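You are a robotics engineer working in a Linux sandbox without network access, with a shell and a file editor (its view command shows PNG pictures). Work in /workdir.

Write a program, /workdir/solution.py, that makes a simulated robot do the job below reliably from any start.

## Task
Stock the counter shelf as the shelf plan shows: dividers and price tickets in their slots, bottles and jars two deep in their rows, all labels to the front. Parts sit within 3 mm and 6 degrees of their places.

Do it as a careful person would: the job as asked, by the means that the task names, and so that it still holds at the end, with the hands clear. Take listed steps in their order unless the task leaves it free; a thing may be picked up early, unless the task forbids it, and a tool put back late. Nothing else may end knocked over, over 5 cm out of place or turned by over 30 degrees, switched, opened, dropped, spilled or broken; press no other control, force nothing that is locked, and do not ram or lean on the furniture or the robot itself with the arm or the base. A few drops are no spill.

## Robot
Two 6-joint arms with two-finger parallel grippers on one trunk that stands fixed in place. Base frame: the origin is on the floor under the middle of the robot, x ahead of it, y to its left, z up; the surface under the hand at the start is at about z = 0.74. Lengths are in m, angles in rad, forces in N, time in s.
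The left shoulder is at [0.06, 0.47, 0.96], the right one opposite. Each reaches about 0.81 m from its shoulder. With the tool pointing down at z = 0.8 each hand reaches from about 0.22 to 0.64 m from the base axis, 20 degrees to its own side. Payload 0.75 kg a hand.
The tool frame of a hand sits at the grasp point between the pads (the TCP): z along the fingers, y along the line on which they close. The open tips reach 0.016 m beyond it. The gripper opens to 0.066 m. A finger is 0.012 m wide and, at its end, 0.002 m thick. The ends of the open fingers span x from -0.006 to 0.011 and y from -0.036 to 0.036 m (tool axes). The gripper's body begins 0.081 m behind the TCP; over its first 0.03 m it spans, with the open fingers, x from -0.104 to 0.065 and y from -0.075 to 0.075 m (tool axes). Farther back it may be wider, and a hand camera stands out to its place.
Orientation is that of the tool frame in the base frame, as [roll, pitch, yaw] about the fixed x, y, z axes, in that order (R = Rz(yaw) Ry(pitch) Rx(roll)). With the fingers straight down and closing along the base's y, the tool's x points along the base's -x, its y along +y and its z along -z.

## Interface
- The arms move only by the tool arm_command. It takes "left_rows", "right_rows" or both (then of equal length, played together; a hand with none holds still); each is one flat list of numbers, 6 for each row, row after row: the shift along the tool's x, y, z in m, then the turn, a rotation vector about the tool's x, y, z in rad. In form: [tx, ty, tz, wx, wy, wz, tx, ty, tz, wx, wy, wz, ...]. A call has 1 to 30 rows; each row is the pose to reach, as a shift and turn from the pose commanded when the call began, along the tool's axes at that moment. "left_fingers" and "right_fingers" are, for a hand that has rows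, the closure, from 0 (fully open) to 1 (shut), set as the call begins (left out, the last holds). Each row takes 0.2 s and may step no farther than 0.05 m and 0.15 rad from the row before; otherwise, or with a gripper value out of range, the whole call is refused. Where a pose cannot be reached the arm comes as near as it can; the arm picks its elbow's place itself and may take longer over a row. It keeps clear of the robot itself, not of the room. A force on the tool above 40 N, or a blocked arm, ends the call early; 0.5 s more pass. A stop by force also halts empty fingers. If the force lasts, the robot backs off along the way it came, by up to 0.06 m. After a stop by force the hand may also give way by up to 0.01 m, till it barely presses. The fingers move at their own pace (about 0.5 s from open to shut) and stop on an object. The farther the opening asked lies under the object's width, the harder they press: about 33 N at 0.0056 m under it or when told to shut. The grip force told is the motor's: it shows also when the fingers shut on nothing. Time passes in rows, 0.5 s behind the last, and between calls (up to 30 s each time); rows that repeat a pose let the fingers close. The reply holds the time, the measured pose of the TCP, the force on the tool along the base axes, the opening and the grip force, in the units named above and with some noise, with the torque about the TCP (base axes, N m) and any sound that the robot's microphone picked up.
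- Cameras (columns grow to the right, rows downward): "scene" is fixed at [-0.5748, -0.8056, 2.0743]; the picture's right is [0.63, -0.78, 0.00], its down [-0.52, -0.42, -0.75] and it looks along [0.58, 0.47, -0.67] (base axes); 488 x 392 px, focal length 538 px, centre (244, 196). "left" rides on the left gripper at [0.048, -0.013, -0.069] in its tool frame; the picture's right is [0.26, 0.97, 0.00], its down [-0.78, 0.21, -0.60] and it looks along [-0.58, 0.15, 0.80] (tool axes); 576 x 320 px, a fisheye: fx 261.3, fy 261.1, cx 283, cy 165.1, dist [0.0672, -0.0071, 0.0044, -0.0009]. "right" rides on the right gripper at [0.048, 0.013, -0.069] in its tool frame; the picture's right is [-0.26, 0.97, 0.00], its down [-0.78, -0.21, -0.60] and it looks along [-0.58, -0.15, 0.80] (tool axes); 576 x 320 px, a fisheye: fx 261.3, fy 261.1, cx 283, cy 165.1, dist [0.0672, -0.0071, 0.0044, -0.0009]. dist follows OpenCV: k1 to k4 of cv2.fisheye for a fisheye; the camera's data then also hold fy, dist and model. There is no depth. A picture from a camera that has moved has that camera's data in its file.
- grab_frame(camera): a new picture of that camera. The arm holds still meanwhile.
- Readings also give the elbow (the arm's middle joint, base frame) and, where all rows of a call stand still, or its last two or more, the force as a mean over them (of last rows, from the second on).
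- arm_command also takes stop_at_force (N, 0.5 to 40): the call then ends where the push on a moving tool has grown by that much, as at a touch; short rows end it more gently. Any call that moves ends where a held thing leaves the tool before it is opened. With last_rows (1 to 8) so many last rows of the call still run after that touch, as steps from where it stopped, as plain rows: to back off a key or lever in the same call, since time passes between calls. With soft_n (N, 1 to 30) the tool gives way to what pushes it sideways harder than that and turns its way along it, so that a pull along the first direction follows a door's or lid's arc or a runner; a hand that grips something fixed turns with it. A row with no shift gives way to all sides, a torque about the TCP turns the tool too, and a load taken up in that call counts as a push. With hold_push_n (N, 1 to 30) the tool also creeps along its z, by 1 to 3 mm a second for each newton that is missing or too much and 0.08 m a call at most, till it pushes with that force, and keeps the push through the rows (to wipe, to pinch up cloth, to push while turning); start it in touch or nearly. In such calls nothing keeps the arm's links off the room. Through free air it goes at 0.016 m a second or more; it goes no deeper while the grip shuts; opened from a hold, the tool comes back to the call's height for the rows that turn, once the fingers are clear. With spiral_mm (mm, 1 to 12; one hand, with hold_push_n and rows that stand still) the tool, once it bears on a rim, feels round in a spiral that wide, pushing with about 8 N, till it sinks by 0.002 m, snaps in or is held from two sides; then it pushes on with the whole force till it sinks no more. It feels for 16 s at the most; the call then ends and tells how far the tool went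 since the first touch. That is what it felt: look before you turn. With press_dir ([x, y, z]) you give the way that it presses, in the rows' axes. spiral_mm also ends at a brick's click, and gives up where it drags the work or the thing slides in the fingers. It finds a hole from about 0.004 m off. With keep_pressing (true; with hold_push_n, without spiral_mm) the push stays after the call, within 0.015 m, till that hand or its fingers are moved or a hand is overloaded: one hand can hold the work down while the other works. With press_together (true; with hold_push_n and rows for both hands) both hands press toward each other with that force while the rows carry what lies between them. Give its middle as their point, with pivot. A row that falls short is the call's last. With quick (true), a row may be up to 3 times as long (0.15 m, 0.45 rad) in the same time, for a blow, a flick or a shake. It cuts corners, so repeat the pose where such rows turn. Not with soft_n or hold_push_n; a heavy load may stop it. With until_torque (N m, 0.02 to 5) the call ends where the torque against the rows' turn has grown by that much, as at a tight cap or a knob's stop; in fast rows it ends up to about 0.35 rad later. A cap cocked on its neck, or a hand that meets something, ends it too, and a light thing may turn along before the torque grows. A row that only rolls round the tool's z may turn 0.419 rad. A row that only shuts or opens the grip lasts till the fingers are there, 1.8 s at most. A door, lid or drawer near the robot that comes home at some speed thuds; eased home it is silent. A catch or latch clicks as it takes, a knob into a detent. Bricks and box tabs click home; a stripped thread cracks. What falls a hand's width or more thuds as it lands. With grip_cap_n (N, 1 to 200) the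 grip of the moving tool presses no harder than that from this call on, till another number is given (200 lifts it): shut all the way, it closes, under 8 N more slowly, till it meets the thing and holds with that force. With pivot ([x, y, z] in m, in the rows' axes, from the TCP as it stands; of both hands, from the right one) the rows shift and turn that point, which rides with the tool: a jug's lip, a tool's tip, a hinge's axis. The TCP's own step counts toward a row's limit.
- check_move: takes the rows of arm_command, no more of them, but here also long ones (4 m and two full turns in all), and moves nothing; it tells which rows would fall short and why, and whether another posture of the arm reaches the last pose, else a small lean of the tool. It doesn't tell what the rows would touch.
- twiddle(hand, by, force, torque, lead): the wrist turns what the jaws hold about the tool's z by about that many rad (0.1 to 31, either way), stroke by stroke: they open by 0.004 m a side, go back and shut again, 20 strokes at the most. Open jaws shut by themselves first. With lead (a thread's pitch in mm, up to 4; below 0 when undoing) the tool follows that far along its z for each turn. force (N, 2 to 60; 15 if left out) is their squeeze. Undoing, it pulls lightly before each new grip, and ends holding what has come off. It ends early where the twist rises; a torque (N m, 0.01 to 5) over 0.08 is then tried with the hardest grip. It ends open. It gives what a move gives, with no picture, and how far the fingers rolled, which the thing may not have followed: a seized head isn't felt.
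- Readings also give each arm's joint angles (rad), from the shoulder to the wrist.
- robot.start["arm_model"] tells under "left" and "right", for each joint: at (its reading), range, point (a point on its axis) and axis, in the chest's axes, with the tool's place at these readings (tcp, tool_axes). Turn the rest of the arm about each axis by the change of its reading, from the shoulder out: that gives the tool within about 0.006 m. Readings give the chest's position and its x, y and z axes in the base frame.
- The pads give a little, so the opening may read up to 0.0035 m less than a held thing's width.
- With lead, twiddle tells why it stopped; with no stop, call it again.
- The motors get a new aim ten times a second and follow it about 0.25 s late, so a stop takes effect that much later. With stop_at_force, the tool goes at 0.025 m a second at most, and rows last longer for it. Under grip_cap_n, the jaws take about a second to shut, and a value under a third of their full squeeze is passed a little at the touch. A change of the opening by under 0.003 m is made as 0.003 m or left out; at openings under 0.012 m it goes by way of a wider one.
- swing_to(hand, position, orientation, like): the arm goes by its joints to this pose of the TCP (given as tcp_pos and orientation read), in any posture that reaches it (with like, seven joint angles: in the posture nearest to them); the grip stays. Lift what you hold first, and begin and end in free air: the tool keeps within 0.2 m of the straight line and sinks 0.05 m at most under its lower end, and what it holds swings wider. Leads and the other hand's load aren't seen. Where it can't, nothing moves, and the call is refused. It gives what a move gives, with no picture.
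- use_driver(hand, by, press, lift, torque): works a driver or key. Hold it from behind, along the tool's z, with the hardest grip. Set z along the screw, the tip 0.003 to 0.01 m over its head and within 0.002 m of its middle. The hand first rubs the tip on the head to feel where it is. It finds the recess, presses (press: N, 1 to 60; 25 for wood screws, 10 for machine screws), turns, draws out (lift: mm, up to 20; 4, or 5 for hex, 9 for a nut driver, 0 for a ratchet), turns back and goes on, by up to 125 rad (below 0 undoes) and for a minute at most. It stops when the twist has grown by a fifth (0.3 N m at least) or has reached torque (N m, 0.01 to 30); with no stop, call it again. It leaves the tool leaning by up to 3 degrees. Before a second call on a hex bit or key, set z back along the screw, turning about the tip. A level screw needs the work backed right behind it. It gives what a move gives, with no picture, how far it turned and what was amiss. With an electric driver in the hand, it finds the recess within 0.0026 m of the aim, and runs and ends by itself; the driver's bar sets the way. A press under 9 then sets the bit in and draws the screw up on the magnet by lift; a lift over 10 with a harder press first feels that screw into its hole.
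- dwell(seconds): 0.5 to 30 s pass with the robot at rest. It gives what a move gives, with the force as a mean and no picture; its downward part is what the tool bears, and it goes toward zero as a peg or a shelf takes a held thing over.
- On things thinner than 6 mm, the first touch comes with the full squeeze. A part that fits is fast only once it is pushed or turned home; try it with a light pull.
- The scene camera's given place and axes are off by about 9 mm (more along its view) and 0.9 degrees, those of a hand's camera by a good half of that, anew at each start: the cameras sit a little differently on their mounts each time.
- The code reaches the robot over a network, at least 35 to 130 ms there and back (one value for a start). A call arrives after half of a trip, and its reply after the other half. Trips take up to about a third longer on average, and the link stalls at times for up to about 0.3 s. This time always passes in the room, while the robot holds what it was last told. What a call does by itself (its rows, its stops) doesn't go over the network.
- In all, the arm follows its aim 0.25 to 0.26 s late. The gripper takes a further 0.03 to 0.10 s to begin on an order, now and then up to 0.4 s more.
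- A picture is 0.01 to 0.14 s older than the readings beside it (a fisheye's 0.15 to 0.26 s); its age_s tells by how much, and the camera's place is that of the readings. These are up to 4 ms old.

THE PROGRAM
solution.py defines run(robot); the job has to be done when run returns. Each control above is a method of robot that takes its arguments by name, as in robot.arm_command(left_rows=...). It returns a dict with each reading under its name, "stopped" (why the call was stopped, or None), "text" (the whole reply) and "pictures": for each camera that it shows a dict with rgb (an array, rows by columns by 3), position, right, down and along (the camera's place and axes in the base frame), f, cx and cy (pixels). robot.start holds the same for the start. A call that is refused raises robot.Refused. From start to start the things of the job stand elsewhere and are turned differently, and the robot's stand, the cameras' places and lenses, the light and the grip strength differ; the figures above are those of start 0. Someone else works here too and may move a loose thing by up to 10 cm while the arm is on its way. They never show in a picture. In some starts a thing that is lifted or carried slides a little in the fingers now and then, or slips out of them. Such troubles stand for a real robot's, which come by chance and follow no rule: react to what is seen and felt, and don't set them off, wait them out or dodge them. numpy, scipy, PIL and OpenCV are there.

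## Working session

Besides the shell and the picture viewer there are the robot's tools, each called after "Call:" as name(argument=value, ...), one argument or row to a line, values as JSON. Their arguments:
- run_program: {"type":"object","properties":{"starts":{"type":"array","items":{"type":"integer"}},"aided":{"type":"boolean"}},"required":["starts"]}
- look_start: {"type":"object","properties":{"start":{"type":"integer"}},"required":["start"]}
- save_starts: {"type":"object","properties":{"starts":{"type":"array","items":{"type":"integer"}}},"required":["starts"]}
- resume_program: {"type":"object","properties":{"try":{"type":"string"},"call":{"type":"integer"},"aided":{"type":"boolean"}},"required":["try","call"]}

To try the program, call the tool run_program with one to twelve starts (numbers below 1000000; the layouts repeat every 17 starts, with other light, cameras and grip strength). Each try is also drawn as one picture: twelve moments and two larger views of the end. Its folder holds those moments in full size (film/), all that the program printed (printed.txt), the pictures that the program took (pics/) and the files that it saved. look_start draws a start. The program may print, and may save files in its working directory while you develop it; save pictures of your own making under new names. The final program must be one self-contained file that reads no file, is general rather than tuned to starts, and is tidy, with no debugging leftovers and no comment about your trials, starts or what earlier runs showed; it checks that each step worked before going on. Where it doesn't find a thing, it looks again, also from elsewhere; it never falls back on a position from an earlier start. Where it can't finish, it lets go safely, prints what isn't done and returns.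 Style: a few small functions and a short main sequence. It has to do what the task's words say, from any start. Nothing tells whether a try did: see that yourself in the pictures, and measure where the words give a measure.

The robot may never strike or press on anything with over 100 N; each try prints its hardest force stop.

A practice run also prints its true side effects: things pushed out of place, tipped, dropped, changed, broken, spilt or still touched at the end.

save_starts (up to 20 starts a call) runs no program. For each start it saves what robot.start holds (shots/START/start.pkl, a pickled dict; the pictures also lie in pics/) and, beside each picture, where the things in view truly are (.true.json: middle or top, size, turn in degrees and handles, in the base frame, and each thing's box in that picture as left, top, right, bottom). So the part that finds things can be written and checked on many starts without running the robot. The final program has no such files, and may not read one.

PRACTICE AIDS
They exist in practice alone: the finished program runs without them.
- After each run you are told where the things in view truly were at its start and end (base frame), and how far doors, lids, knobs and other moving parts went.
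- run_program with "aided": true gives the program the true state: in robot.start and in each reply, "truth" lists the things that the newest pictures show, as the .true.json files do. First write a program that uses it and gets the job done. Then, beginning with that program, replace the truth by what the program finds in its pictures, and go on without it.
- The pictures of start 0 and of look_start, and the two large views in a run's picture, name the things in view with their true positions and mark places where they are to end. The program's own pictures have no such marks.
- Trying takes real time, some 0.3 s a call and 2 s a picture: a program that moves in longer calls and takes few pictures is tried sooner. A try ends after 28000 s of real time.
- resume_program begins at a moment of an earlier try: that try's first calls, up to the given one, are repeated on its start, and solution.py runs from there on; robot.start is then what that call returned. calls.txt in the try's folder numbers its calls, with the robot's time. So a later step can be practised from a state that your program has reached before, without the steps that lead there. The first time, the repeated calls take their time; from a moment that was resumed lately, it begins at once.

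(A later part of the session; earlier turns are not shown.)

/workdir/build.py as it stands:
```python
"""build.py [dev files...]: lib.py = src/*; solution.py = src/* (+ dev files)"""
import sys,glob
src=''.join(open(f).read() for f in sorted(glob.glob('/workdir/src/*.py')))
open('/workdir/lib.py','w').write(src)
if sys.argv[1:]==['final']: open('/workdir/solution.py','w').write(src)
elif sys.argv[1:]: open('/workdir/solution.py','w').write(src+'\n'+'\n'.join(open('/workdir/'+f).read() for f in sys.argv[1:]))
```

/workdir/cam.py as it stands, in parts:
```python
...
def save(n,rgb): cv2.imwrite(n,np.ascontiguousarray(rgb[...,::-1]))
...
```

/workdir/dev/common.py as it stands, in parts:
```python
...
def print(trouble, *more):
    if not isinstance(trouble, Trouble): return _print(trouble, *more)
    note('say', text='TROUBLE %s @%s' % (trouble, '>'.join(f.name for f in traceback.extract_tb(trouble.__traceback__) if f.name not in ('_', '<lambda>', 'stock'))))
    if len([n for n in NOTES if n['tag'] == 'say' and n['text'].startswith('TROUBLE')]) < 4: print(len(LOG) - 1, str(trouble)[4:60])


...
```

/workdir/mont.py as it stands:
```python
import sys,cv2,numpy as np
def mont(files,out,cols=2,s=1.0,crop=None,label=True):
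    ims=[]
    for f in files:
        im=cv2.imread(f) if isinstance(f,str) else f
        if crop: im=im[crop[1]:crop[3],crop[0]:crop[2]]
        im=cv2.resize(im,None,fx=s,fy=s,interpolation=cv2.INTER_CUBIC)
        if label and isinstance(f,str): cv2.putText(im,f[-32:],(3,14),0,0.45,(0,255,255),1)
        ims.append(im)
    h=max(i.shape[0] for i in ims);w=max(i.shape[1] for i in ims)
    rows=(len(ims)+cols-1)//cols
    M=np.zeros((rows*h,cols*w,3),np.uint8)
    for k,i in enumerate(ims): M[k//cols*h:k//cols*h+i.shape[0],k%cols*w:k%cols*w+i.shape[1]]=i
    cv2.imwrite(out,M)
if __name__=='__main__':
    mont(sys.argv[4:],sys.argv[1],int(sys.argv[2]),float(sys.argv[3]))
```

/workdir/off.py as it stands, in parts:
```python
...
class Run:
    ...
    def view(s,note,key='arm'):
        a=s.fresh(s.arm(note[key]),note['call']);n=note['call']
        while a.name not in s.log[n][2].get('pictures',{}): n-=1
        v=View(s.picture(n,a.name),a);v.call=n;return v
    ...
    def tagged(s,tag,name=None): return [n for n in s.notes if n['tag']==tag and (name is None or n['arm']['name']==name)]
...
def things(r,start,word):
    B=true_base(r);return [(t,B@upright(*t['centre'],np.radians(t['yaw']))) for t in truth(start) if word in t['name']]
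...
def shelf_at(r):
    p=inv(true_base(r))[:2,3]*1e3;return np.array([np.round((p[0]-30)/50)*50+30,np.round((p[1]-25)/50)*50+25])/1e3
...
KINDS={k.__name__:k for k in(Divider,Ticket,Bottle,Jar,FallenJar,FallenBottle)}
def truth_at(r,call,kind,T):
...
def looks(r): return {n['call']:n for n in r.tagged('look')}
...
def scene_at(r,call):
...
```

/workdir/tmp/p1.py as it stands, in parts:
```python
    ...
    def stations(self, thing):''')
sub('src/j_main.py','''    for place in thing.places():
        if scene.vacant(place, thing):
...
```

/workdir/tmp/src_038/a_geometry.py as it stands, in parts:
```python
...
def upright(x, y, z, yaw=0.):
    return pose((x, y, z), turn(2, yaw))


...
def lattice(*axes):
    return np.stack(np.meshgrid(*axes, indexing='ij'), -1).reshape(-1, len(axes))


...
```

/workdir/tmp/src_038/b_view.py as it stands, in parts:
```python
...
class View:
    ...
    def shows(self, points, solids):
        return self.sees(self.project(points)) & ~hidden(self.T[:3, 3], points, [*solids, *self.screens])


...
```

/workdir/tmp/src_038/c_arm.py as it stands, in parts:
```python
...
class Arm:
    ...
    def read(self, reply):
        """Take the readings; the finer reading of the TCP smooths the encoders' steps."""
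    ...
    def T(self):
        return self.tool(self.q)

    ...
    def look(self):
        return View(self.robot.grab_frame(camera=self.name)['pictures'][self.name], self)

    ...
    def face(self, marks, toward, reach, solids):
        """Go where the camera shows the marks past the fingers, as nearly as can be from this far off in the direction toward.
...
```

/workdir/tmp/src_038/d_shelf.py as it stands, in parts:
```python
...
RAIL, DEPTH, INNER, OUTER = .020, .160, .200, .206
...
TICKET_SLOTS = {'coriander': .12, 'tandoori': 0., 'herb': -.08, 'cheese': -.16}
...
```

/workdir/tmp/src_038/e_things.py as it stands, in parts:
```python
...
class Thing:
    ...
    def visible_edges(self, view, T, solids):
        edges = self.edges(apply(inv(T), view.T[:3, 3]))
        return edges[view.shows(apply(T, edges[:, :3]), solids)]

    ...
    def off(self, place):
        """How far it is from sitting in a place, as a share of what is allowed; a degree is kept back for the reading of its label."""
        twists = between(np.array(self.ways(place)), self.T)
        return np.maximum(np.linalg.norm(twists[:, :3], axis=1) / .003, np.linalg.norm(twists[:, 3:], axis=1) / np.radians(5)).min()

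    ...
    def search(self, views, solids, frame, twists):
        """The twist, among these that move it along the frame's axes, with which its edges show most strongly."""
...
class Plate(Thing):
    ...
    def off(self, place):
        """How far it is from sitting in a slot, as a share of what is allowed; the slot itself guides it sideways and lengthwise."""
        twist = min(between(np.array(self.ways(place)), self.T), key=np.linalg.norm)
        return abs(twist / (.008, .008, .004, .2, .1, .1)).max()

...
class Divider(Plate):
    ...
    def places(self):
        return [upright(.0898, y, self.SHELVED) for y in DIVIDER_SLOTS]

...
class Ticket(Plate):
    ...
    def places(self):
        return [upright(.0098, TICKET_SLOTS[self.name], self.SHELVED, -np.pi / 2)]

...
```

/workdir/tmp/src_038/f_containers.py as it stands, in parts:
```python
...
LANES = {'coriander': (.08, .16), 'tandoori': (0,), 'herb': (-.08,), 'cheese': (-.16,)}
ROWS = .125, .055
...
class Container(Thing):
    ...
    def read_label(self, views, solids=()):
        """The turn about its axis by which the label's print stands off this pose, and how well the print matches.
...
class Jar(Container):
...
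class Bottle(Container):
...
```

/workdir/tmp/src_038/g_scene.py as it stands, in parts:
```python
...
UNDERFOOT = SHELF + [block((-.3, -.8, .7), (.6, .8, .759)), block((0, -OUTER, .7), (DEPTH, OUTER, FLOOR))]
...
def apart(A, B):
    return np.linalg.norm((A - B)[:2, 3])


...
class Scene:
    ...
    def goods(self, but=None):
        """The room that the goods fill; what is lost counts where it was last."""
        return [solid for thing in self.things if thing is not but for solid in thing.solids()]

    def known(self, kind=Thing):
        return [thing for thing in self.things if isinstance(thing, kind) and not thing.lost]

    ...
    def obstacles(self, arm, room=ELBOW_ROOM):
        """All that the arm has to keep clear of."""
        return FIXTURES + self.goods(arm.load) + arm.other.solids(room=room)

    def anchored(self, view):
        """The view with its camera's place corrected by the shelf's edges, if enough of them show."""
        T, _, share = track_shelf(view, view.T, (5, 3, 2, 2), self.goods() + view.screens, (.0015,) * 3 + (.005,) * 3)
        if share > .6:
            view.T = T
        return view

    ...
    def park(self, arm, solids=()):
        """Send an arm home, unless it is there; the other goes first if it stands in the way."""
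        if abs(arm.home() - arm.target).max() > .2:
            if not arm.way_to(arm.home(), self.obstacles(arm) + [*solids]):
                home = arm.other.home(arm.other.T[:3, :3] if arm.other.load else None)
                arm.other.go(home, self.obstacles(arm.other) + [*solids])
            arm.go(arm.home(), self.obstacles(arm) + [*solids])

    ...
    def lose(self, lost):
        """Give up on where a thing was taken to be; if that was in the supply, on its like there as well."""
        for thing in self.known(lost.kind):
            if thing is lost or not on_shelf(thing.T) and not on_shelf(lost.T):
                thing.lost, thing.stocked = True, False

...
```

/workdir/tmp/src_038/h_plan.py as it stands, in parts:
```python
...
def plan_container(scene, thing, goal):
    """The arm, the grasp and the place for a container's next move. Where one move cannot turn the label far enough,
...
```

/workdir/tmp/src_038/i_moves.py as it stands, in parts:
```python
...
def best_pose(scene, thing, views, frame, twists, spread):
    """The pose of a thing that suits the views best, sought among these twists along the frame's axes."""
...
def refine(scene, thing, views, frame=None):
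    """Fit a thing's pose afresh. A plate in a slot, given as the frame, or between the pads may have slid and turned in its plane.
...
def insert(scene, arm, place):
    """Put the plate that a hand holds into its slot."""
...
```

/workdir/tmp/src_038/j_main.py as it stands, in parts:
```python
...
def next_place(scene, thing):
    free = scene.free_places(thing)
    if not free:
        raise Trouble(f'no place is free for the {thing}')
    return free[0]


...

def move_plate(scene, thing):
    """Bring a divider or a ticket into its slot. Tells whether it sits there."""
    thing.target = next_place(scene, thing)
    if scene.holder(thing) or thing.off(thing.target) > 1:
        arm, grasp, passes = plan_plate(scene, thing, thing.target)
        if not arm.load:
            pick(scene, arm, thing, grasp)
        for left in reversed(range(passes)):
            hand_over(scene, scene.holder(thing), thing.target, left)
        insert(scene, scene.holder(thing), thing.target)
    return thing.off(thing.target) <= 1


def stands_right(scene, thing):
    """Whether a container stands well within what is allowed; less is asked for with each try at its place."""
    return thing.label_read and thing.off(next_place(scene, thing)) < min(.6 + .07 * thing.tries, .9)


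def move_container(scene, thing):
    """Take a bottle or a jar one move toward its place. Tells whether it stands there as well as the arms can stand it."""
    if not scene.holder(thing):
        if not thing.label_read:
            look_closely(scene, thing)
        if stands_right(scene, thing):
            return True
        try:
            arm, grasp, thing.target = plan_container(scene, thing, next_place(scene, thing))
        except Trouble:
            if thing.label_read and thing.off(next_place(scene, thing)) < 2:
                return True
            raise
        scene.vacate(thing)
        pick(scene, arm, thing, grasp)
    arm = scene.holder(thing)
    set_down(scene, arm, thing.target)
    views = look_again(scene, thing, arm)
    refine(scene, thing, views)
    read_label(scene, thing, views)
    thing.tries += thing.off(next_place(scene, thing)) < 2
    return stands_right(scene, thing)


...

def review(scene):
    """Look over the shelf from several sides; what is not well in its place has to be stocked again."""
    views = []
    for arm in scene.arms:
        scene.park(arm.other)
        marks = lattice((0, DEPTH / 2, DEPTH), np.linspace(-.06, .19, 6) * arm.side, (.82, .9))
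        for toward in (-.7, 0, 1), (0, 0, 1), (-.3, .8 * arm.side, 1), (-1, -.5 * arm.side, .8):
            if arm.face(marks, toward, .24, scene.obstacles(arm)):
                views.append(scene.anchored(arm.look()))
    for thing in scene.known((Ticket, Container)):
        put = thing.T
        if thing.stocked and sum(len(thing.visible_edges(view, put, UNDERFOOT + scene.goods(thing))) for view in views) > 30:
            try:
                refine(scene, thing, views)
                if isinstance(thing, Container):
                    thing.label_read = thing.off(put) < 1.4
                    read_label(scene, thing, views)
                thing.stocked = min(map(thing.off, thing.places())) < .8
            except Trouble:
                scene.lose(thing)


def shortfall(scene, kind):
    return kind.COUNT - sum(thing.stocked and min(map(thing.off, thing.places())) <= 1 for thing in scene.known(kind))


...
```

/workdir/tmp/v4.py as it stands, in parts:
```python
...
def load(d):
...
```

View /workdir/tmp/a.png

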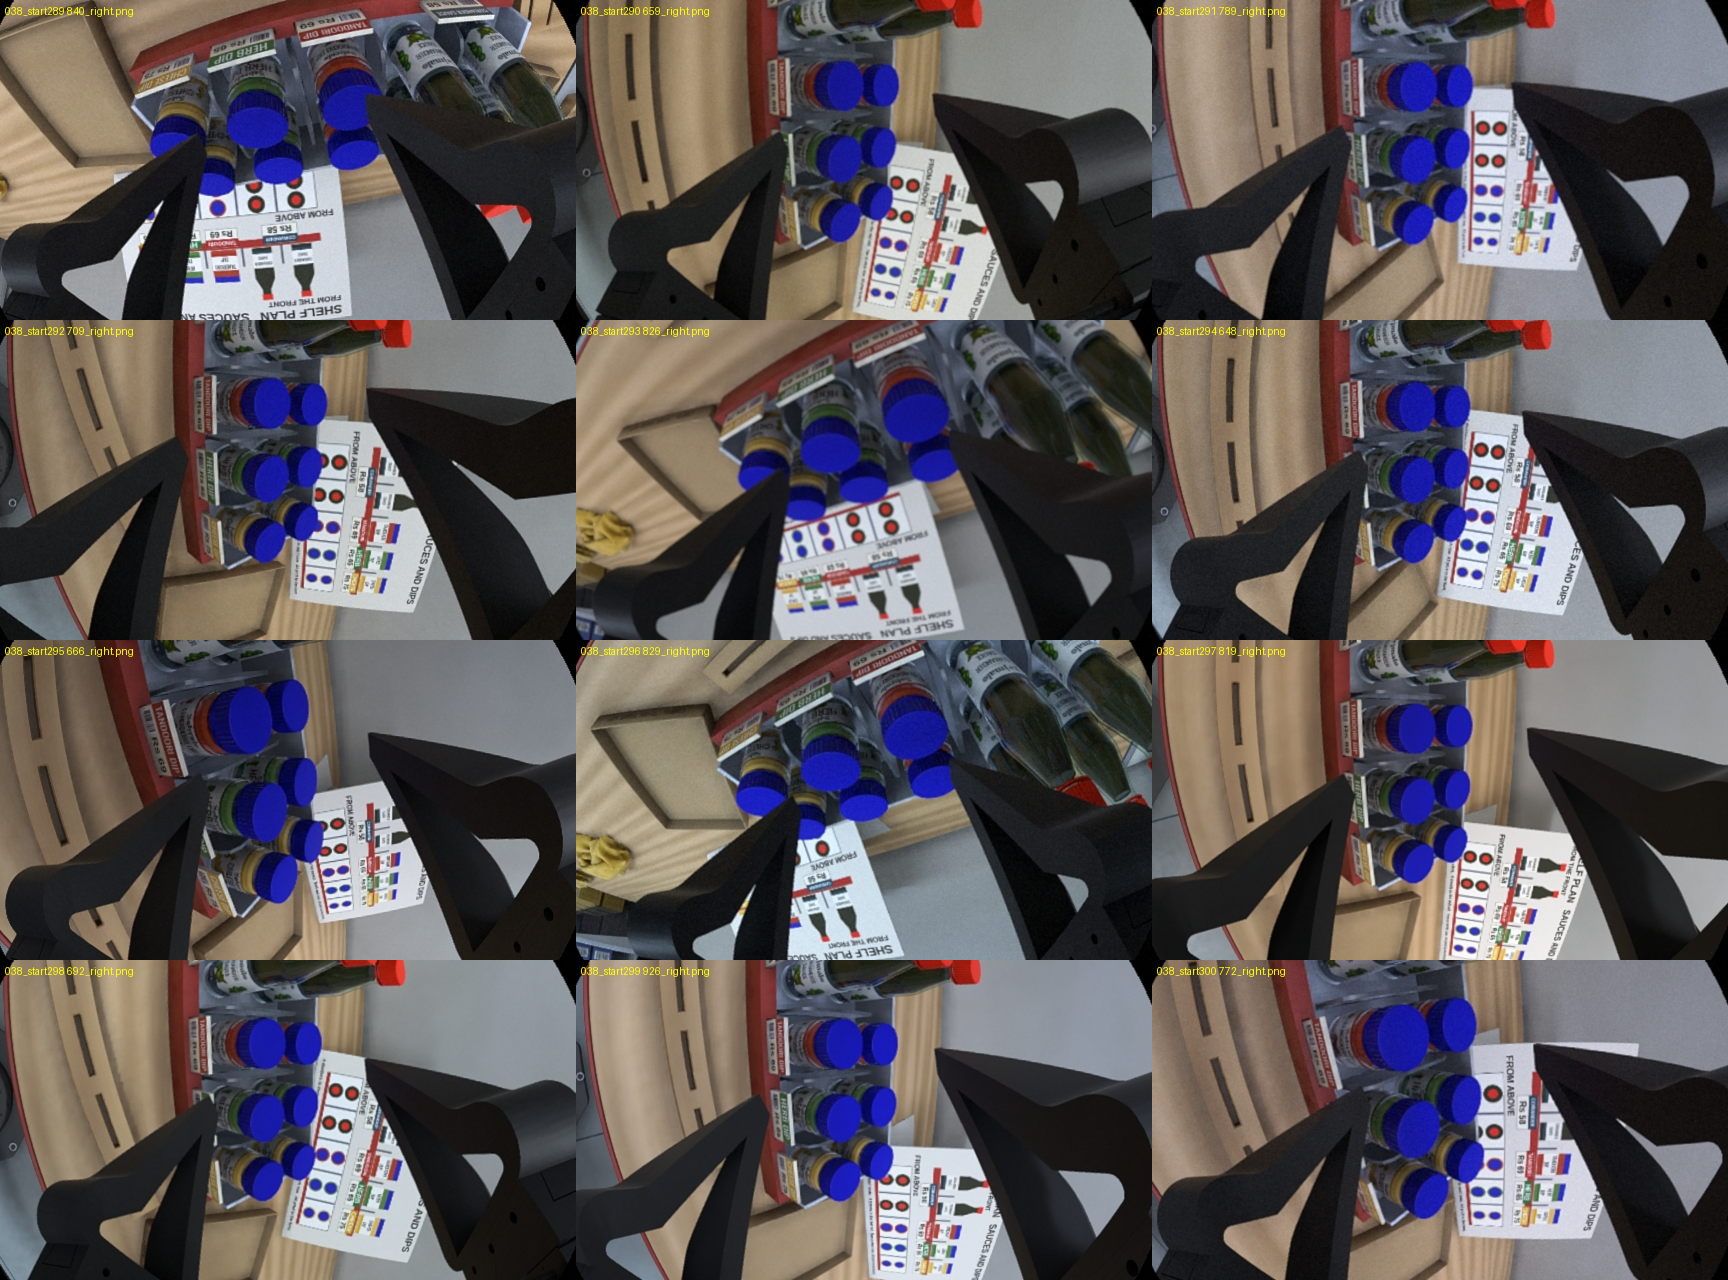

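```bash
cd /workdir && export OMP_NUM_THREADS=1 OPENBLAS_NUM_THREADS=1; cat > tmp/h4.py <<'E'
"per container: offset measured after the last set-down, in the review, and true (then and at the review)"
import sys; sys.path.insert(0,'.')
from off import *
rows=[]
for d in sorted(glob.glob('runs/03[02367]_start*')):
    if not os.path.exists(d+'/log.pkl'): continue
    r=Run(os.path.basename(d)); R=[n for n in r.tagged('refine') if n['kind'] in('Jar','Bottle') and not n['holder']]
    def place(n):
        t=KINDS[n['kind']](n['after'],n['name']); p=min(t.places(),key=lambda p:np.linalg.norm((p-t.T)[:2,3])); return p
    for n in R:
        if n['why'] not in('review','set_down','move_container') or n['name'] is None or n['share']<.45: continue
        p=place(n); m=(n['after']-p)[:3,3]
        if np.linalg.norm(m)>.008: continue
        tr=truth_at(r,n['call'],n['kind'],n['after'])
        if not tr or np.linalg.norm(tr[0])>.01: continue
        rows.append(dict(run=d[5:],call=n['call'],why=n['why'][:3],kind=n['kind'],place=(round(p[0,3]*1e3),round(p[1,3]*1e3)),m=m*1e3,err=tr[0]*1e3,share=n['share'],nv=len(n['views'])))
pickle.dump(rows,open('tmp/h4.pkl','wb'))
E
python3 tmp/h4.py; cat > tmp/h5.py <<'E'
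import pickle,numpy as np
np.set_printoptions(precision=2,suppress=True,linewidth=200)
rows=pickle.load(open('tmp/h4.pkl','rb'))
for rev in 0,1:
    print('review' if rev else 'after set-down')
    for pl in sorted({r['place'] for r in rows}):
        R=[r for r in rows if r['place']==pl and (r['why']=='rev')==rev]
        if len(R)<10: continue
        e=np.array([r['err'] for r in R]);m=np.array([r['m'] for r in R]);t=m-e
        print(pl,len(R),'err mean',e.mean(0),'sd',e.std(0),'| true mean',t.mean(0)[:2],'sd',t.std(0)[:2],'>2.3: %d'%(np.hypot(*t[:,:2].T)>2.3).sum())
for r in rows:
    t=r['m']-r['err']
    if r['why']=='rev' and np.hypot(*t[:2])>2.1:
        b=[x for x in rows if x['run']==r['run'] and x['place']==r['place'] and x['why']!='rev' and x['call']<r['call']]
        print(r['run'],r['call'],r['place'],'true',t[:2],'review',r['m'],'| set-down true',(b[-1]['m']-b[-1]['err'])[:2] if b else '','meas',b[-1]['m'] if b else '',len(b))
E
python3 tmp/h5.py
```

```text
after set-down
(55, -80) 59 err mean [-0.05 -0.03  0.85] sd [0.49 0.53 0.41] | true mean [0.13 0.24] sd [0.76 0.81] >2.3: 0
(55, 80) 72 err mean [-0.15  0.16  0.2 ] sd [0.53 0.69 0.35] | true mean [ 0.01 -0.24] sd [1.01 0.95] >2.3: 5
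(55, 160) 115 err mean [-0.24 -0.12  0.36] sd [0.57 0.67 0.49] | true mean [ 0.1  -0.08] sd [1.   1.09] >2.3: 8
(125, -160) 56 err mean [-0.18  0.01  0.48] sd [0.58 0.54 0.53] | true mean [0.31 0.24] sd [0.82 0.6 ] >2.3: 1
(125, -80) 55 err mean [ 0.05 -0.16  0.62] sd [0.45 0.57 0.4 ] | true mean [0.05 0.09] sd [0.78 0.64] >2.3: 0
(125, 0) 53 err mean [-0.43 -0.1   0.81] sd [0.45 0.54 0.43] | true mean [0.54 0.06] sd [0.74 0.74] >2.3: 0
(125, 80) 60 err mean [-0.19  0.13  0.23] sd [0.72 0.75 0.41] | true mean [ 0.3  -0.15] sd [0.85 0.97] >2.3: 1
(125, 160) 91 err mean [-0.27  0.07  0.19] sd [0.7  0.73 0.58] | true mean [ 0.49 -0.32] sd [1.19 1.27] >2.3: 13
review
(55, -80) 74 err mean [-0.37 -0.17  1.14] sd [0.33 0.4  0.22] | true mean [0.11 0.29] sd [0.72 0.7 ] >2.3: 0
(55, 80) 72 err mean [-0.06 -0.24  0.5 ] sd [0.34 0.44 0.19] | true mean [ 0.01 -0.26] sd [0.9  0.78] >2.3: 1
(55, 160) 62 err mean [-0.31 -0.34  0.44] sd [0.44 0.55 0.34] | true mean [0.1  0.06] sd [0.75 0.86] >2.3: 0
(125, -160) 74 err mean [-0.13  0.03  0.51] sd [0.33 0.38 0.32] | true mean [0.25 0.2 ] sd [0.77 0.57] >2.3: 1
(125, -80) 74 err mean [-0.3  -0.08  0.89] sd [0.35 0.39 0.28] | true mean [0.02 0.05] sd [0.73 0.64] >2.3: 0
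(125, 0) 70 err mean [-0.2  -0.22  0.83] sd [0.31 0.36 0.23] | true mean [0.45 0.  ] sd [0.68 0.76] >2.3: 0
(125, 80) 74 err mean [-0.38 -0.41  0.64] sd [0.34 0.5  0.22] | true mean [ 0.32 -0.13] sd [0.85 0.88] >2.3: 0
(125, 160) 74 err mean [-0.3  -0.46  0.5 ] sd [0.38 0.45 0.33] | true mean [ 0.41 -0.25] sd [1.11 0.99] >2.3: 3
030_start181 718 (125, 160) true [ 2.05 -1.93] review [ 1.7  -1.65  0.74] | set-down true [ 2.1  -2.03] meas [ 1.47 -1.21 -0.47] 1
030_start181 789 (125, 160) true [ 1.95 -0.94] review [ 1.52 -0.66  0.51] | set-down true [ 2.01 -0.99] meas [ 0.85 -0.42  0.43] 2
030_start181 789 (55, 80) true [ 1.   -2.03] review [ 1.13 -1.83  0.63] | set-down true [ 1.07 -2.04] meas [ 1.08 -1.66  0.38] 3
030_start187 722 (125, 160) true [-2.05 -0.96] review [-2.54 -1.53  0.28] | set-down true [-2.03 -1.  ] meas [-0.96 -0.72 -0.45] 1
030_start187 722 (125, -160) true [2.01 1.  ] review [2.01 1.12 0.83] | set-down true [2.02 1.01] meas [ 1.81 -0.06 -0.17] 2
032_start184 776 (125, 160) true [1.01 2.06] review [0.55 2.24 0.92] | set-down true [1.01 2.  ] meas [-0.09  1.22  1.43] 1
032_start202 641 (55, 160) true [0.91 2.03] review [0.65 2.23 0.3 ] | set-down true [1.04 2.01] meas [0.59 2.07 0.02] 2
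032_start204 652 (125, 160) true [-2.04 -0.89] review [-2.25 -1.2   0.42] | set-down true [-2.03 -0.97] meas [ 0.17 -0.51 -0.69] 1
032_start204 697 (125, 160) true [-2.06  1.06] review [-2.78  0.02  0.6 ] | set-down true [-2.03  1.01] meas [-0.77  0.5  -0.49] 2
032_start208 818 (55, 160) true [-1.94 -1.09] review [-2.06 -1.56  0.56] | set-down true [-1.93 -1.02] meas [-1.54 -0.64 -0.27] 1
033_start214 841 (125, 80) true [-1.01  1.9 ] review [-1.84  0.66  0.56] | set-down true [-0.97  1.99] meas [-1.13  1.37  0.1 ] 1
033_start214 841 (125, 0) true [-0.97 -1.99] review [-0.82 -2.16  0.86] | set-down true [-0.98 -1.99] meas [-0.88 -1.74  1.1 ] 1
033_start214 885 (125, 0) true [-0.97 -1.99] review [-1.08 -2.32  1.35] | set-down true [-0.98 -1.99] meas [-0.88 -1.74  1.1 ] 1
033_start215 761 (55, 80) true [-1.97 -1.09] review [-1.63 -0.98  0.6 ] | set-down true [-2.02 -0.98] meas [-1.85 -0.9   0.7 ] 3
033_start215 864 (55, 80) true [-1.92 -1.13] review [-1.56 -0.91  0.53] | set-down true [-2.02 -0.98] meas [-1.85 -0.9   0.7 ] 3
033_start223 785 (55, 80) true [2.03 1.03] review [1.92 0.52 0.61] | set-down true [2.03 0.96] meas [1.28 0.36 0.6 ] 2
033_start223 836 (55, 80) true [2.03 1.08] review [1.86 0.44 0.35] | set-down true [2.03 0.96] meas [1.28 0.36 0.6 ] 2
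033_start242 873 (55, 80) true [-0.03 -2.18] review [-0.11 -2.1   0.13] | set-down true [ 0.03 -1.96] meas [ 0.09 -1.87  0.15] 1
033_start242 873 (125, 80) true [1.97 0.98] review [1.15 0.27 0.53] | set-down true [2.03 1.01] meas [1.04 1.14 0.44] 3
033_start248 844 (55, 160) true [0.94 1.93] review [0.93 0.95 0.37] | set-down true [1.01 1.99] meas [0.57 0.88 0.42] 3
036_start262 1066 (55, 80) true [ 2.01 -1.08] review [ 1.7  -0.75  0.51] | set-down true [ 2.   -0.99] meas [1.19 0.14 0.27] 2
036_start265 1170 (125, 160) true [ 1.02 -2.05] review [ 0.3  -2.87  0.4 ] | set-down true [ 1.01 -1.95] meas [-0.08 -1.83  0.31] 1
036_start266 1079 (125, 160) true [ 2.06 -0.98] review [ 1.69 -1.13  0.38] | set-down true [ 2.01 -0.97] meas [1.29 0.22 0.22] 3
036_start266 1210 (125, 160) true [ 2.1  -0.99] review [ 1.73 -1.02  0.3 ] | set-down true [ 2.01 -0.97] meas [1.29 0.22 0.22] 3
036_start268 772 (55, 80) true [ 0.96 -2.07] review [ 0.5  -1.45  0.47] | set-down true [ 0.99 -1.97] meas [ 0.51 -1.23  0.02] 2
036_start272 825 (125, -160) true [2.02 2.02] review [ 2.    1.36 -0.01] | set-down true [2.01 2.03] meas [ 1.89  0.57 -0.34] 1
037_start263 1478 (125, 160) true [ 2.01 -0.96] review [ 1.57 -1.12  0.84] | set-down true [ 2.01 -1.  ] meas [ 1.24 -1.    0.6 ] 1
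037_start263 1804 (125, 80) true [ 2.1  -0.13] review [1.2  0.22 1.02] | set-down true [2.02 0.04] meas [1.39 0.63 0.52] 1
037_start263 1804 (125, 160) true [ 2.02 -0.92] review [ 1.75 -1.04  0.69] | set-down true [ 2.01 -1.  ] meas [ 1.24 -1.    0.6 ] 1
037_start265 1042 (125, 160) true [ 1.04 -2.01] review [ 0.39 -2.98  0.78] | set-down true [ 1.07 -1.94] meas [-0.2  -1.75  0.38] 2
```

```bash
cd /workdir && head -c 600 runs/038_start292/calls.txt; echo; for s in 292 294; do python3 - $s <<'E'
import sys,re
L=open('/workdir/runs/038_start%s/calls.txt'%sys.argv[1]).read().split('\n')
out=[]
for l in L[330:]:
    m=re.search(r'(left|right)_fingers\W+([\d.]+)',l)
    if m and float(m[2])>.9: out.append('\n%s GRIP-%s'%(l.split()[0],m[1][0]))
    elif 'grab_frame' in l: out.append(('l' if 'left' in l else 'r'))
print(' '.join(out))
E
done
```

```text
1 0.8 s swing_to
2 1.7 s swing_to
3 3.2 s swing_to
4 5.3 s swing_to
5 7.6 s swing_to
6 8.6 s arm_command
7 8.6 s grab_frame
8 15.7 s arm_command
9 20.2 s arm_command
10 20.3 s grab_frame
11 26.9 s arm_command
12 32.8 s arm_command
13 32.9 s grab_frame
14 35.3 s arm_command
15 35.3 s grab_frame
16 38.1 s arm_command
17 38.2 s grab_frame
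18 44.8 s arm_command
19 45.9 s arm_command
20 46.0 s grab_frame
21 51.0 s arm_command
22 51.0 s grab_frame
23 55.0 s arm_command
24 55.1 s grab_frame
25 59.3 s arm_command
26 61.6 s swing_to
27 62.5 s arm_command
28 62.6 s grab_frame
29 69.6 s arm_command
30 74
r r r r r r r r r r r r r r r r r r r r r r r r r r r r r r r r r r r r r r r r r r r r r r r r r r r r r r r r r r r r r r r r r r r r r r r r r r r r r r
r r r r r r r r r r r r r r r r r r r r r r r r r r r r r r r r r r r r r r r r r r r r r r r r r r r r r r r r r r r r r r r r r
```

```bash
cd /workdir && python3 - <<'E'
import glob,os
from PIL import Image, ImageDraw
p=sorted(glob.glob('runs/038_start292/pics/*t.png'),key=lambda f:int(os.path.basename(f).split('_')[0]))
p=p[-48:]
W=6;w,h=288,160
M=Image.new('RGB',(w*W,h*8))
for i,f in enumerate(p):
    im=Image.open(f).convert('RGB').resize((w,h));ImageDraw.Draw(im).text((3,3),os.path.basename(f)[:-4],fill=(255,255,0));M.paste(im,(w*(i%W),h*(i//W)))
M.save('tmp/a.png')
E
```

```text
(no output)
```

View /workdir/tmp/a.png

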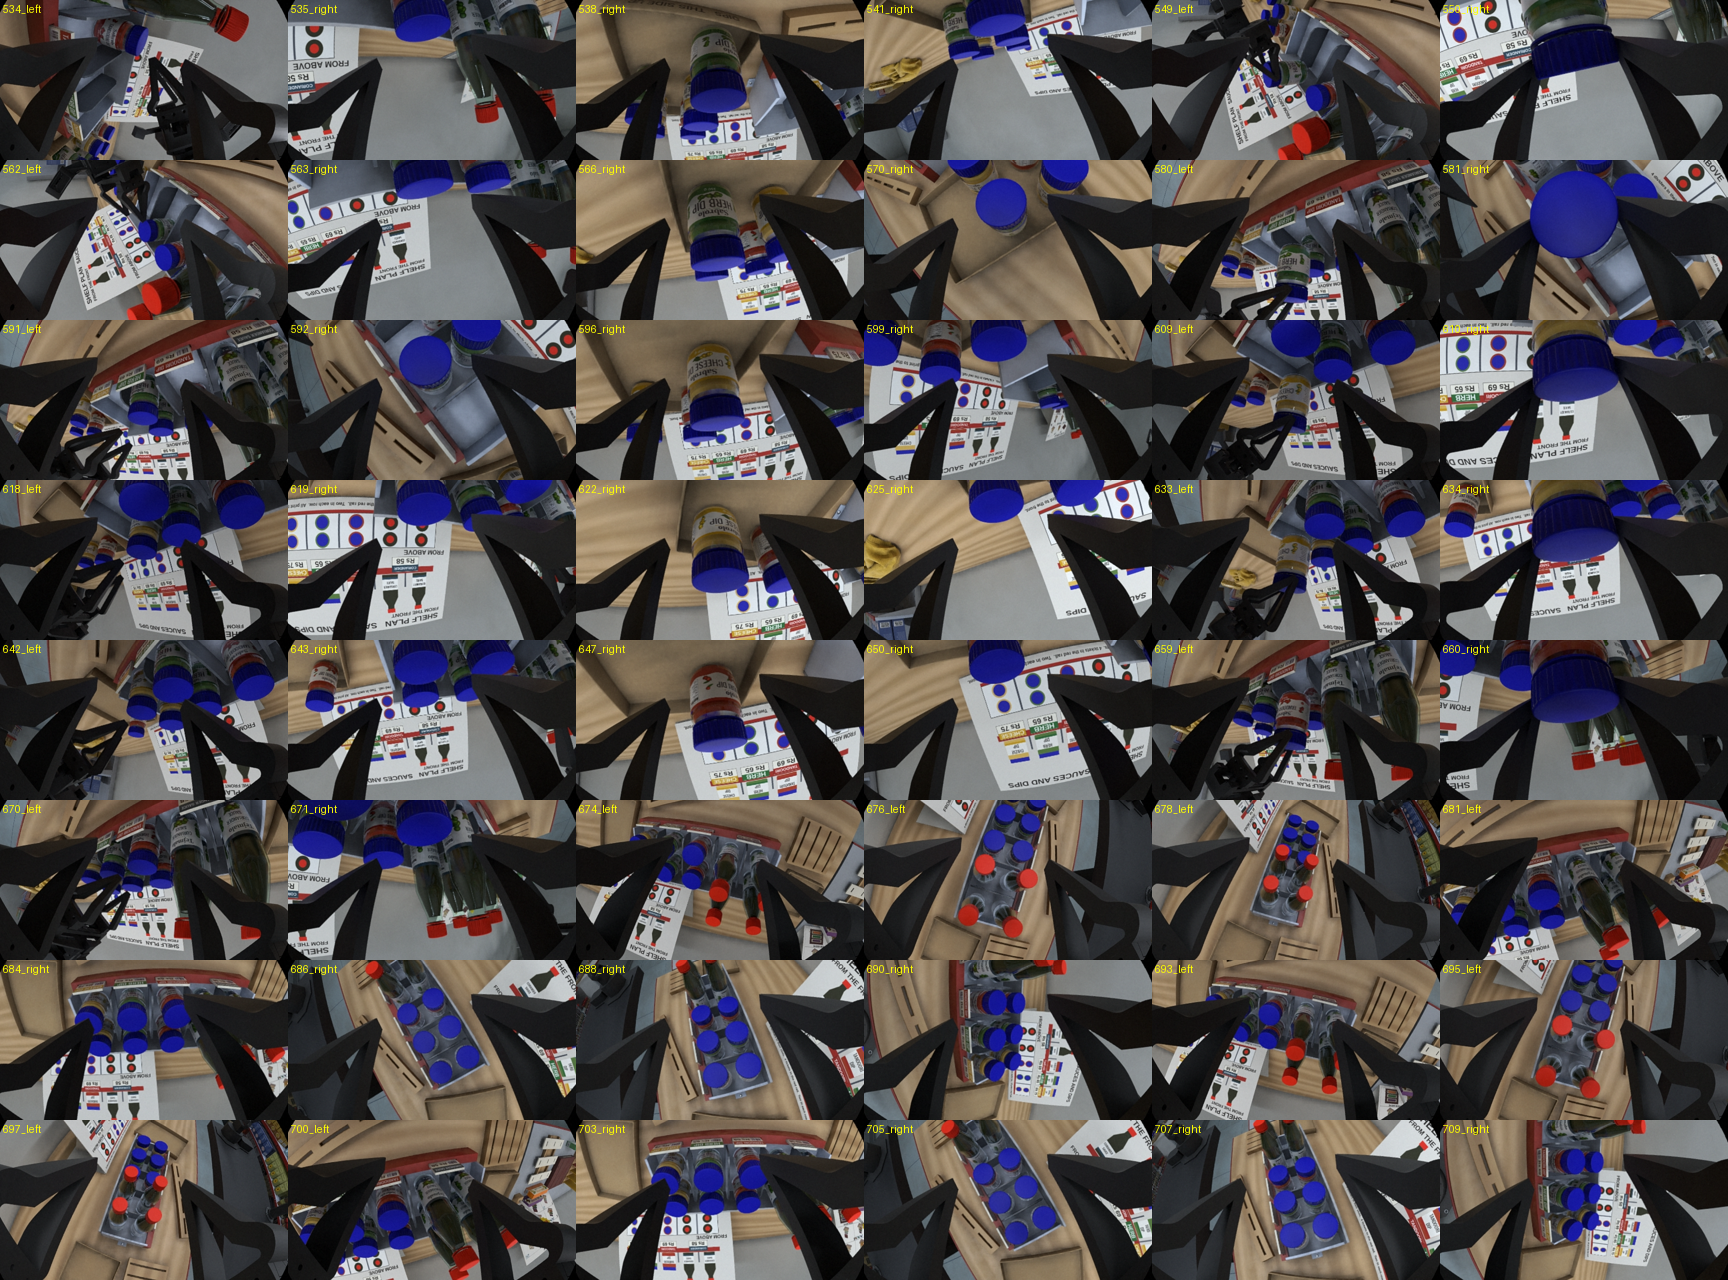

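```bash
cd /workdir && export OMP_NUM_THREADS=1 OPENBLAS_NUM_THREADS=1; python3 build.py; cat > tmp/h6.py <<'E'
"which containers can be taken and set down again on the full shelf; else which single neighbour has to go"
import sys,time; sys.path.insert(0,'.')
from off import *
seen=set()
for d in sorted(glob.glob('runs/03[023]_start*')):
    r=Run(os.path.basename(d)); o=tuple(np.int32(np.round(shelf_at(r)*1e3)).tolist())
    if o in seen: continue
    seen.add(o)
    if len(seen)%2!=int(sys.argv[1]): continue
    sc=scene_at(r,r.tagged('look')[-1]['call'])
    C=[Jar(upright(x,LANES[n][0],Jar.SHELVED,-np.pi/2),n) for n in('tandoori','herb','cheese') for x in ROWS]+[Bottle(upright(x,y,Bottle.SHELVED,-np.pi/2),'coriander') for x in ROWS for y in LANES['coriander']]
    names='tB tF hB hF cB cF b8B b16B b8F b16F'.split()
    P=[Divider(p) for p in Divider(None).places()]+[Ticket(Ticket(None,n).places()[0],n) for n in TICKET_SLOTS]
    def ok(t,without=()):
        sc.things=P+[c for c in C if c not in without]
        try: a,g,T=plan_container(sc,t,t.T); return apart(T,t.T)<.001
        except Trouble: return False
    out=[]
    for t,nm in zip(C,names):
        if not ok(t): out.append(nm+' needs:'+','.join(n for c,n in zip(C,names) if c is not t and apart(c.T,t.T)<.12 and ok(t,[c])))
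    print(o,out,flush=True)
E
time (python3 tmp/h6.py 0 > tmp/o1.txt & python3 tmp/h6.py 1 > tmp/o2.txt; wait); cat tmp/o1.txt tmp/o2.txt
```

```text
(480, -25) ['tB needs:', 'hB needs:hF,cB']
(430, -75) []
(430, 25) ['tB needs:']
(480, -125) ['tB needs:tF,hB,b8F']
(430, 75) ['tB needs:b8F']
(530, 25) ['tB needs:', 'tF needs:', 'hB needs:hF', 'b8B needs:b16F']
(430, -25) ['tB needs:']
(430, -125) []
(480, -75) ['tB needs:']
real	0m24.319s
user	0m41.643s
sys	0m0.467s
```

```bash
cd /workdir && export OMP_NUM_THREADS=1 OPENBLAS_NUM_THREADS=1; cat > tmp/h7.py <<'E'
"accuracy of the review's fit with subsets of its views"
import sys; sys.path.insert(0,'.')
from off import *
rows=[]
for k,d in enumerate(sorted(glob.glob('runs/03[023]_start*'))):
    if k%2!=int(sys.argv[1]): continue
    r=Run(os.path.basename(d)); L=looks(r); R=[n for n in r.tagged('refine') if n['kind'] in('Jar','Bottle') and n['why']=='review']
    if not R: continue
    R=[n for n in R if n['call']==R[0]['call']]
    sc=scene_at(r,R[0]['views'][0]); V=[]
    for c in R[0]['views']:
        v=r.view(L[c]); T0=v.T.copy(); sc.anchored(v); V.append((L[c]['arm']['name'][0],v,(v.T!=T0).any()))
    for n in R:
        t=sc.things[n['index']]; p=min(t.places(),key=lambda p:np.linalg.norm((p-t.T)[:2,3])); row=dict(run=d,place=(round(p[0,3]*1e3),round(p[1,3]*1e3)))
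        near='l' if p[1,3]>.01 else 'r'
        for key,vs in dict(all=[v for h,v,a in V],near=[v for h,v,a in V if h==near],far=[v for h,v,a in V if h!=near],near3=[v for h,v,a in V if h==near][:3]).items():
            try: T=best_pose(sc,t,vs,t.T,t.TWISTS,t.STANDING)
            except Trouble: continue
            tr=truth_at(r,n['call'],n['kind'],T)
            if tr and np.linalg.norm(tr[0])<.01: row[key]=tr[0]*1e3
        row['anch']=np.mean([a for h,v,a in V]); rows.append(row)
pickle.dump(rows,open('tmp/h7_%s.pkl'%sys.argv[1],'wb'))
E
time (python3 tmp/h7.py 0 & python3 tmp/h7.py 1; wait); python3 - <<'E'
import pickle,numpy as np
np.set_printoptions(precision=2,suppress=True,linewidth=200,floatmode='fixed',sign=' ')
rows=sum((pickle.load(open('/workdir/tmp/h7_%d.pkl'%k,'rb')) for k in(0,1)),[])
print(np.mean([r['anch'] for r in rows]))
for pl in sorted({r['place'] for r in rows if 'all' in r}):
    print(str(pl).ljust(12),*['%s %d %s %s |'%(k,len(e),e.mean(0)[:2],np.sqrt((e.var(0)-1/12).clip(0))[:2]) for k in('all','near','near3','far') for e in [np.array([r[k] for r in rows if r['place']==pl and k in r])] if len(e)])
E
```

```text
0.7357242339832869
(55, -80)    all 36 [-0.42 -0.23] [ 0.12  0.25] | near 36 [-0.39 -0.12] [ 0.10  0.26] | near3 36 [-0.32  0.06] [ 0.07  0.20] | far 36 [-0.40 -0.61] [ 0.34  0.44] |
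(55, 80)     all 36 [-0.09 -0.26] [ 0.18  0.26] | near 36 [-0.15 -0.36] [ 0.34  0.35] | near3 36 [-0.08 -0.46] [ 0.35  0.44] | far 36 [-0.01  0.09] [ 0.26  0.52] |
(55, 160)    all 36 [-0.31 -0.31] [ 0.27  0.49] | near 36 [-0.41 -0.39] [ 0.30  0.48] | near3 36 [-0.40 -0.47] [ 0.30  0.56] | far 36 [ 0.20  0.70] [ 0.52  1.12] |
(125, -160)  all 36 [-0.10 -0.00] [ 0.12  0.31] | near 36 [-0.17  0.07] [ 0.12  0.31] | near3 36 [-0.16  0.15] [ 0.17  0.29] | far 36 [ 0.41 -0.70] [ 0.39  0.63] |
(125, -80)   all 36 [-0.26 -0.16] [ 0.14  0.25] | near 36 [-0.28  0.01] [ 0.23  0.28] | near3 36 [-0.23  0.12] [ 0.21  0.26] | far 36 [ 0.03 -1.09] [ 0.39  0.95] |
(125, 0)     all 36 [-0.16 -0.27] [ 0.00  0.16] | near 36 [-0.12  0.07] [ 0.17  0.34] | near3 36 [-0.06  0.26] [ 0.21  0.43] | far 36 [ 0.02 -0.69] [ 0.31  0.30] |
(125, 80)    all 36 [-0.41 -0.41] [ 0.21  0.39] | near 36 [-0.41 -0.47] [ 0.29  0.43] | near3 36 [-0.38 -0.56] [ 0.26  0.45] | far 36 [-0.34 -0.27] [ 0.34  0.55] |
(125, 160)   all 36 [-0.30 -0.51] [ 0.25  0.36] | near 36 [-0.25 -0.52] [ 0.34  0.38] | near3 36 [-0.18 -0.55] [ 0.46  0.47] | far 23 [-0.25  0.47] [ 0.49  1.53] |
real	2m17.693s
user	4m28.965s
sys	0m0.772s
```

```bash
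cd /workdir && python3 - <<'E'
import sys; sys.path.insert(0,'tmp'); from ed import *
s=open('src/j_main.py').read()
a=s.index('def review(scene):'); b=s.index('def shortfall')
s=s[:a]+'''def review(scene):
    """Look over the whole shelf; what is not well in its place has to be stocked again."""
    views = [view for arm in scene.arms for view in overviews(scene, arm)]
    for thing in scene.known((Ticket, Container)):
        if thing.stocked:
            try:
                measure(scene, thing, views)
                thing.stocked = min(map(thing.off, thing.places())) < .8
            except Trouble:
                scene.lose(thing)


'''+s[b:]
open('src/j_main.py','w').write(s)
sub('src/j_main.py','''def move_plate(scene, thing):''','''def overviews(scene, arm):
    """Pictures of this arm's half of the shelf, from several sides."""
    views, marks = [], lattice((0, DEPTH / 2, DEPTH), np.linspace(-.06, .19, 6) * arm.side, (.82, .9))
    scene.park(arm.other)
    for toward in (-.7, 0, 1), (0, 0, 1), (-.3, .8 * arm.side, 1), (-1, -.5 * arm.side, .8):
        if arm.face(marks, toward, .24, scene.obstacles(arm)):
            views.append(scene.anchored(arm.look()))
    return views


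def measure(scene, thing, views):
    """Fit a thing on the shelf afresh and read its label again, if enough of it shows."""
    put = thing.T
    if sum(len(thing.visible_edges(view, put, UNDERFOOT + scene.goods(thing))) for view in views) > 30:
        refine(scene, thing, views)
        if isinstance(thing, Container):
            thing.label_read &= thing.off(put) < 1.4
            read_label(scene, thing, views)


def move_plate(scene, thing):''')
sub('src/j_main.py','''    thing.tries += thing.off(next_place(scene, thing)) < 2
    return stands_right(scene, thing)
''','''    if thing.off(next_place(scene, thing)) < 2:
        thing.tries += 1
        measure(scene, thing, overviews(scene, scene.arms[0 if thing.T[1, 3] > .04 else 1]))
    return stands_right(scene, thing)
''')
sub('src/j_main.py','''    """Take a bottle or a jar one move toward its place. Tells whether it stands there as well as the arms can stand it."""''','''    """Take a bottle or a jar one move toward its place. Tells whether it stands there as well as the arms can stand it;
    that is measured at once, since its neighbours will hem it in."""''')
E
python3 build.py && python3 build.py dev/rec.py dev/common.py dev/full.py
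```

```text
(no output)
```

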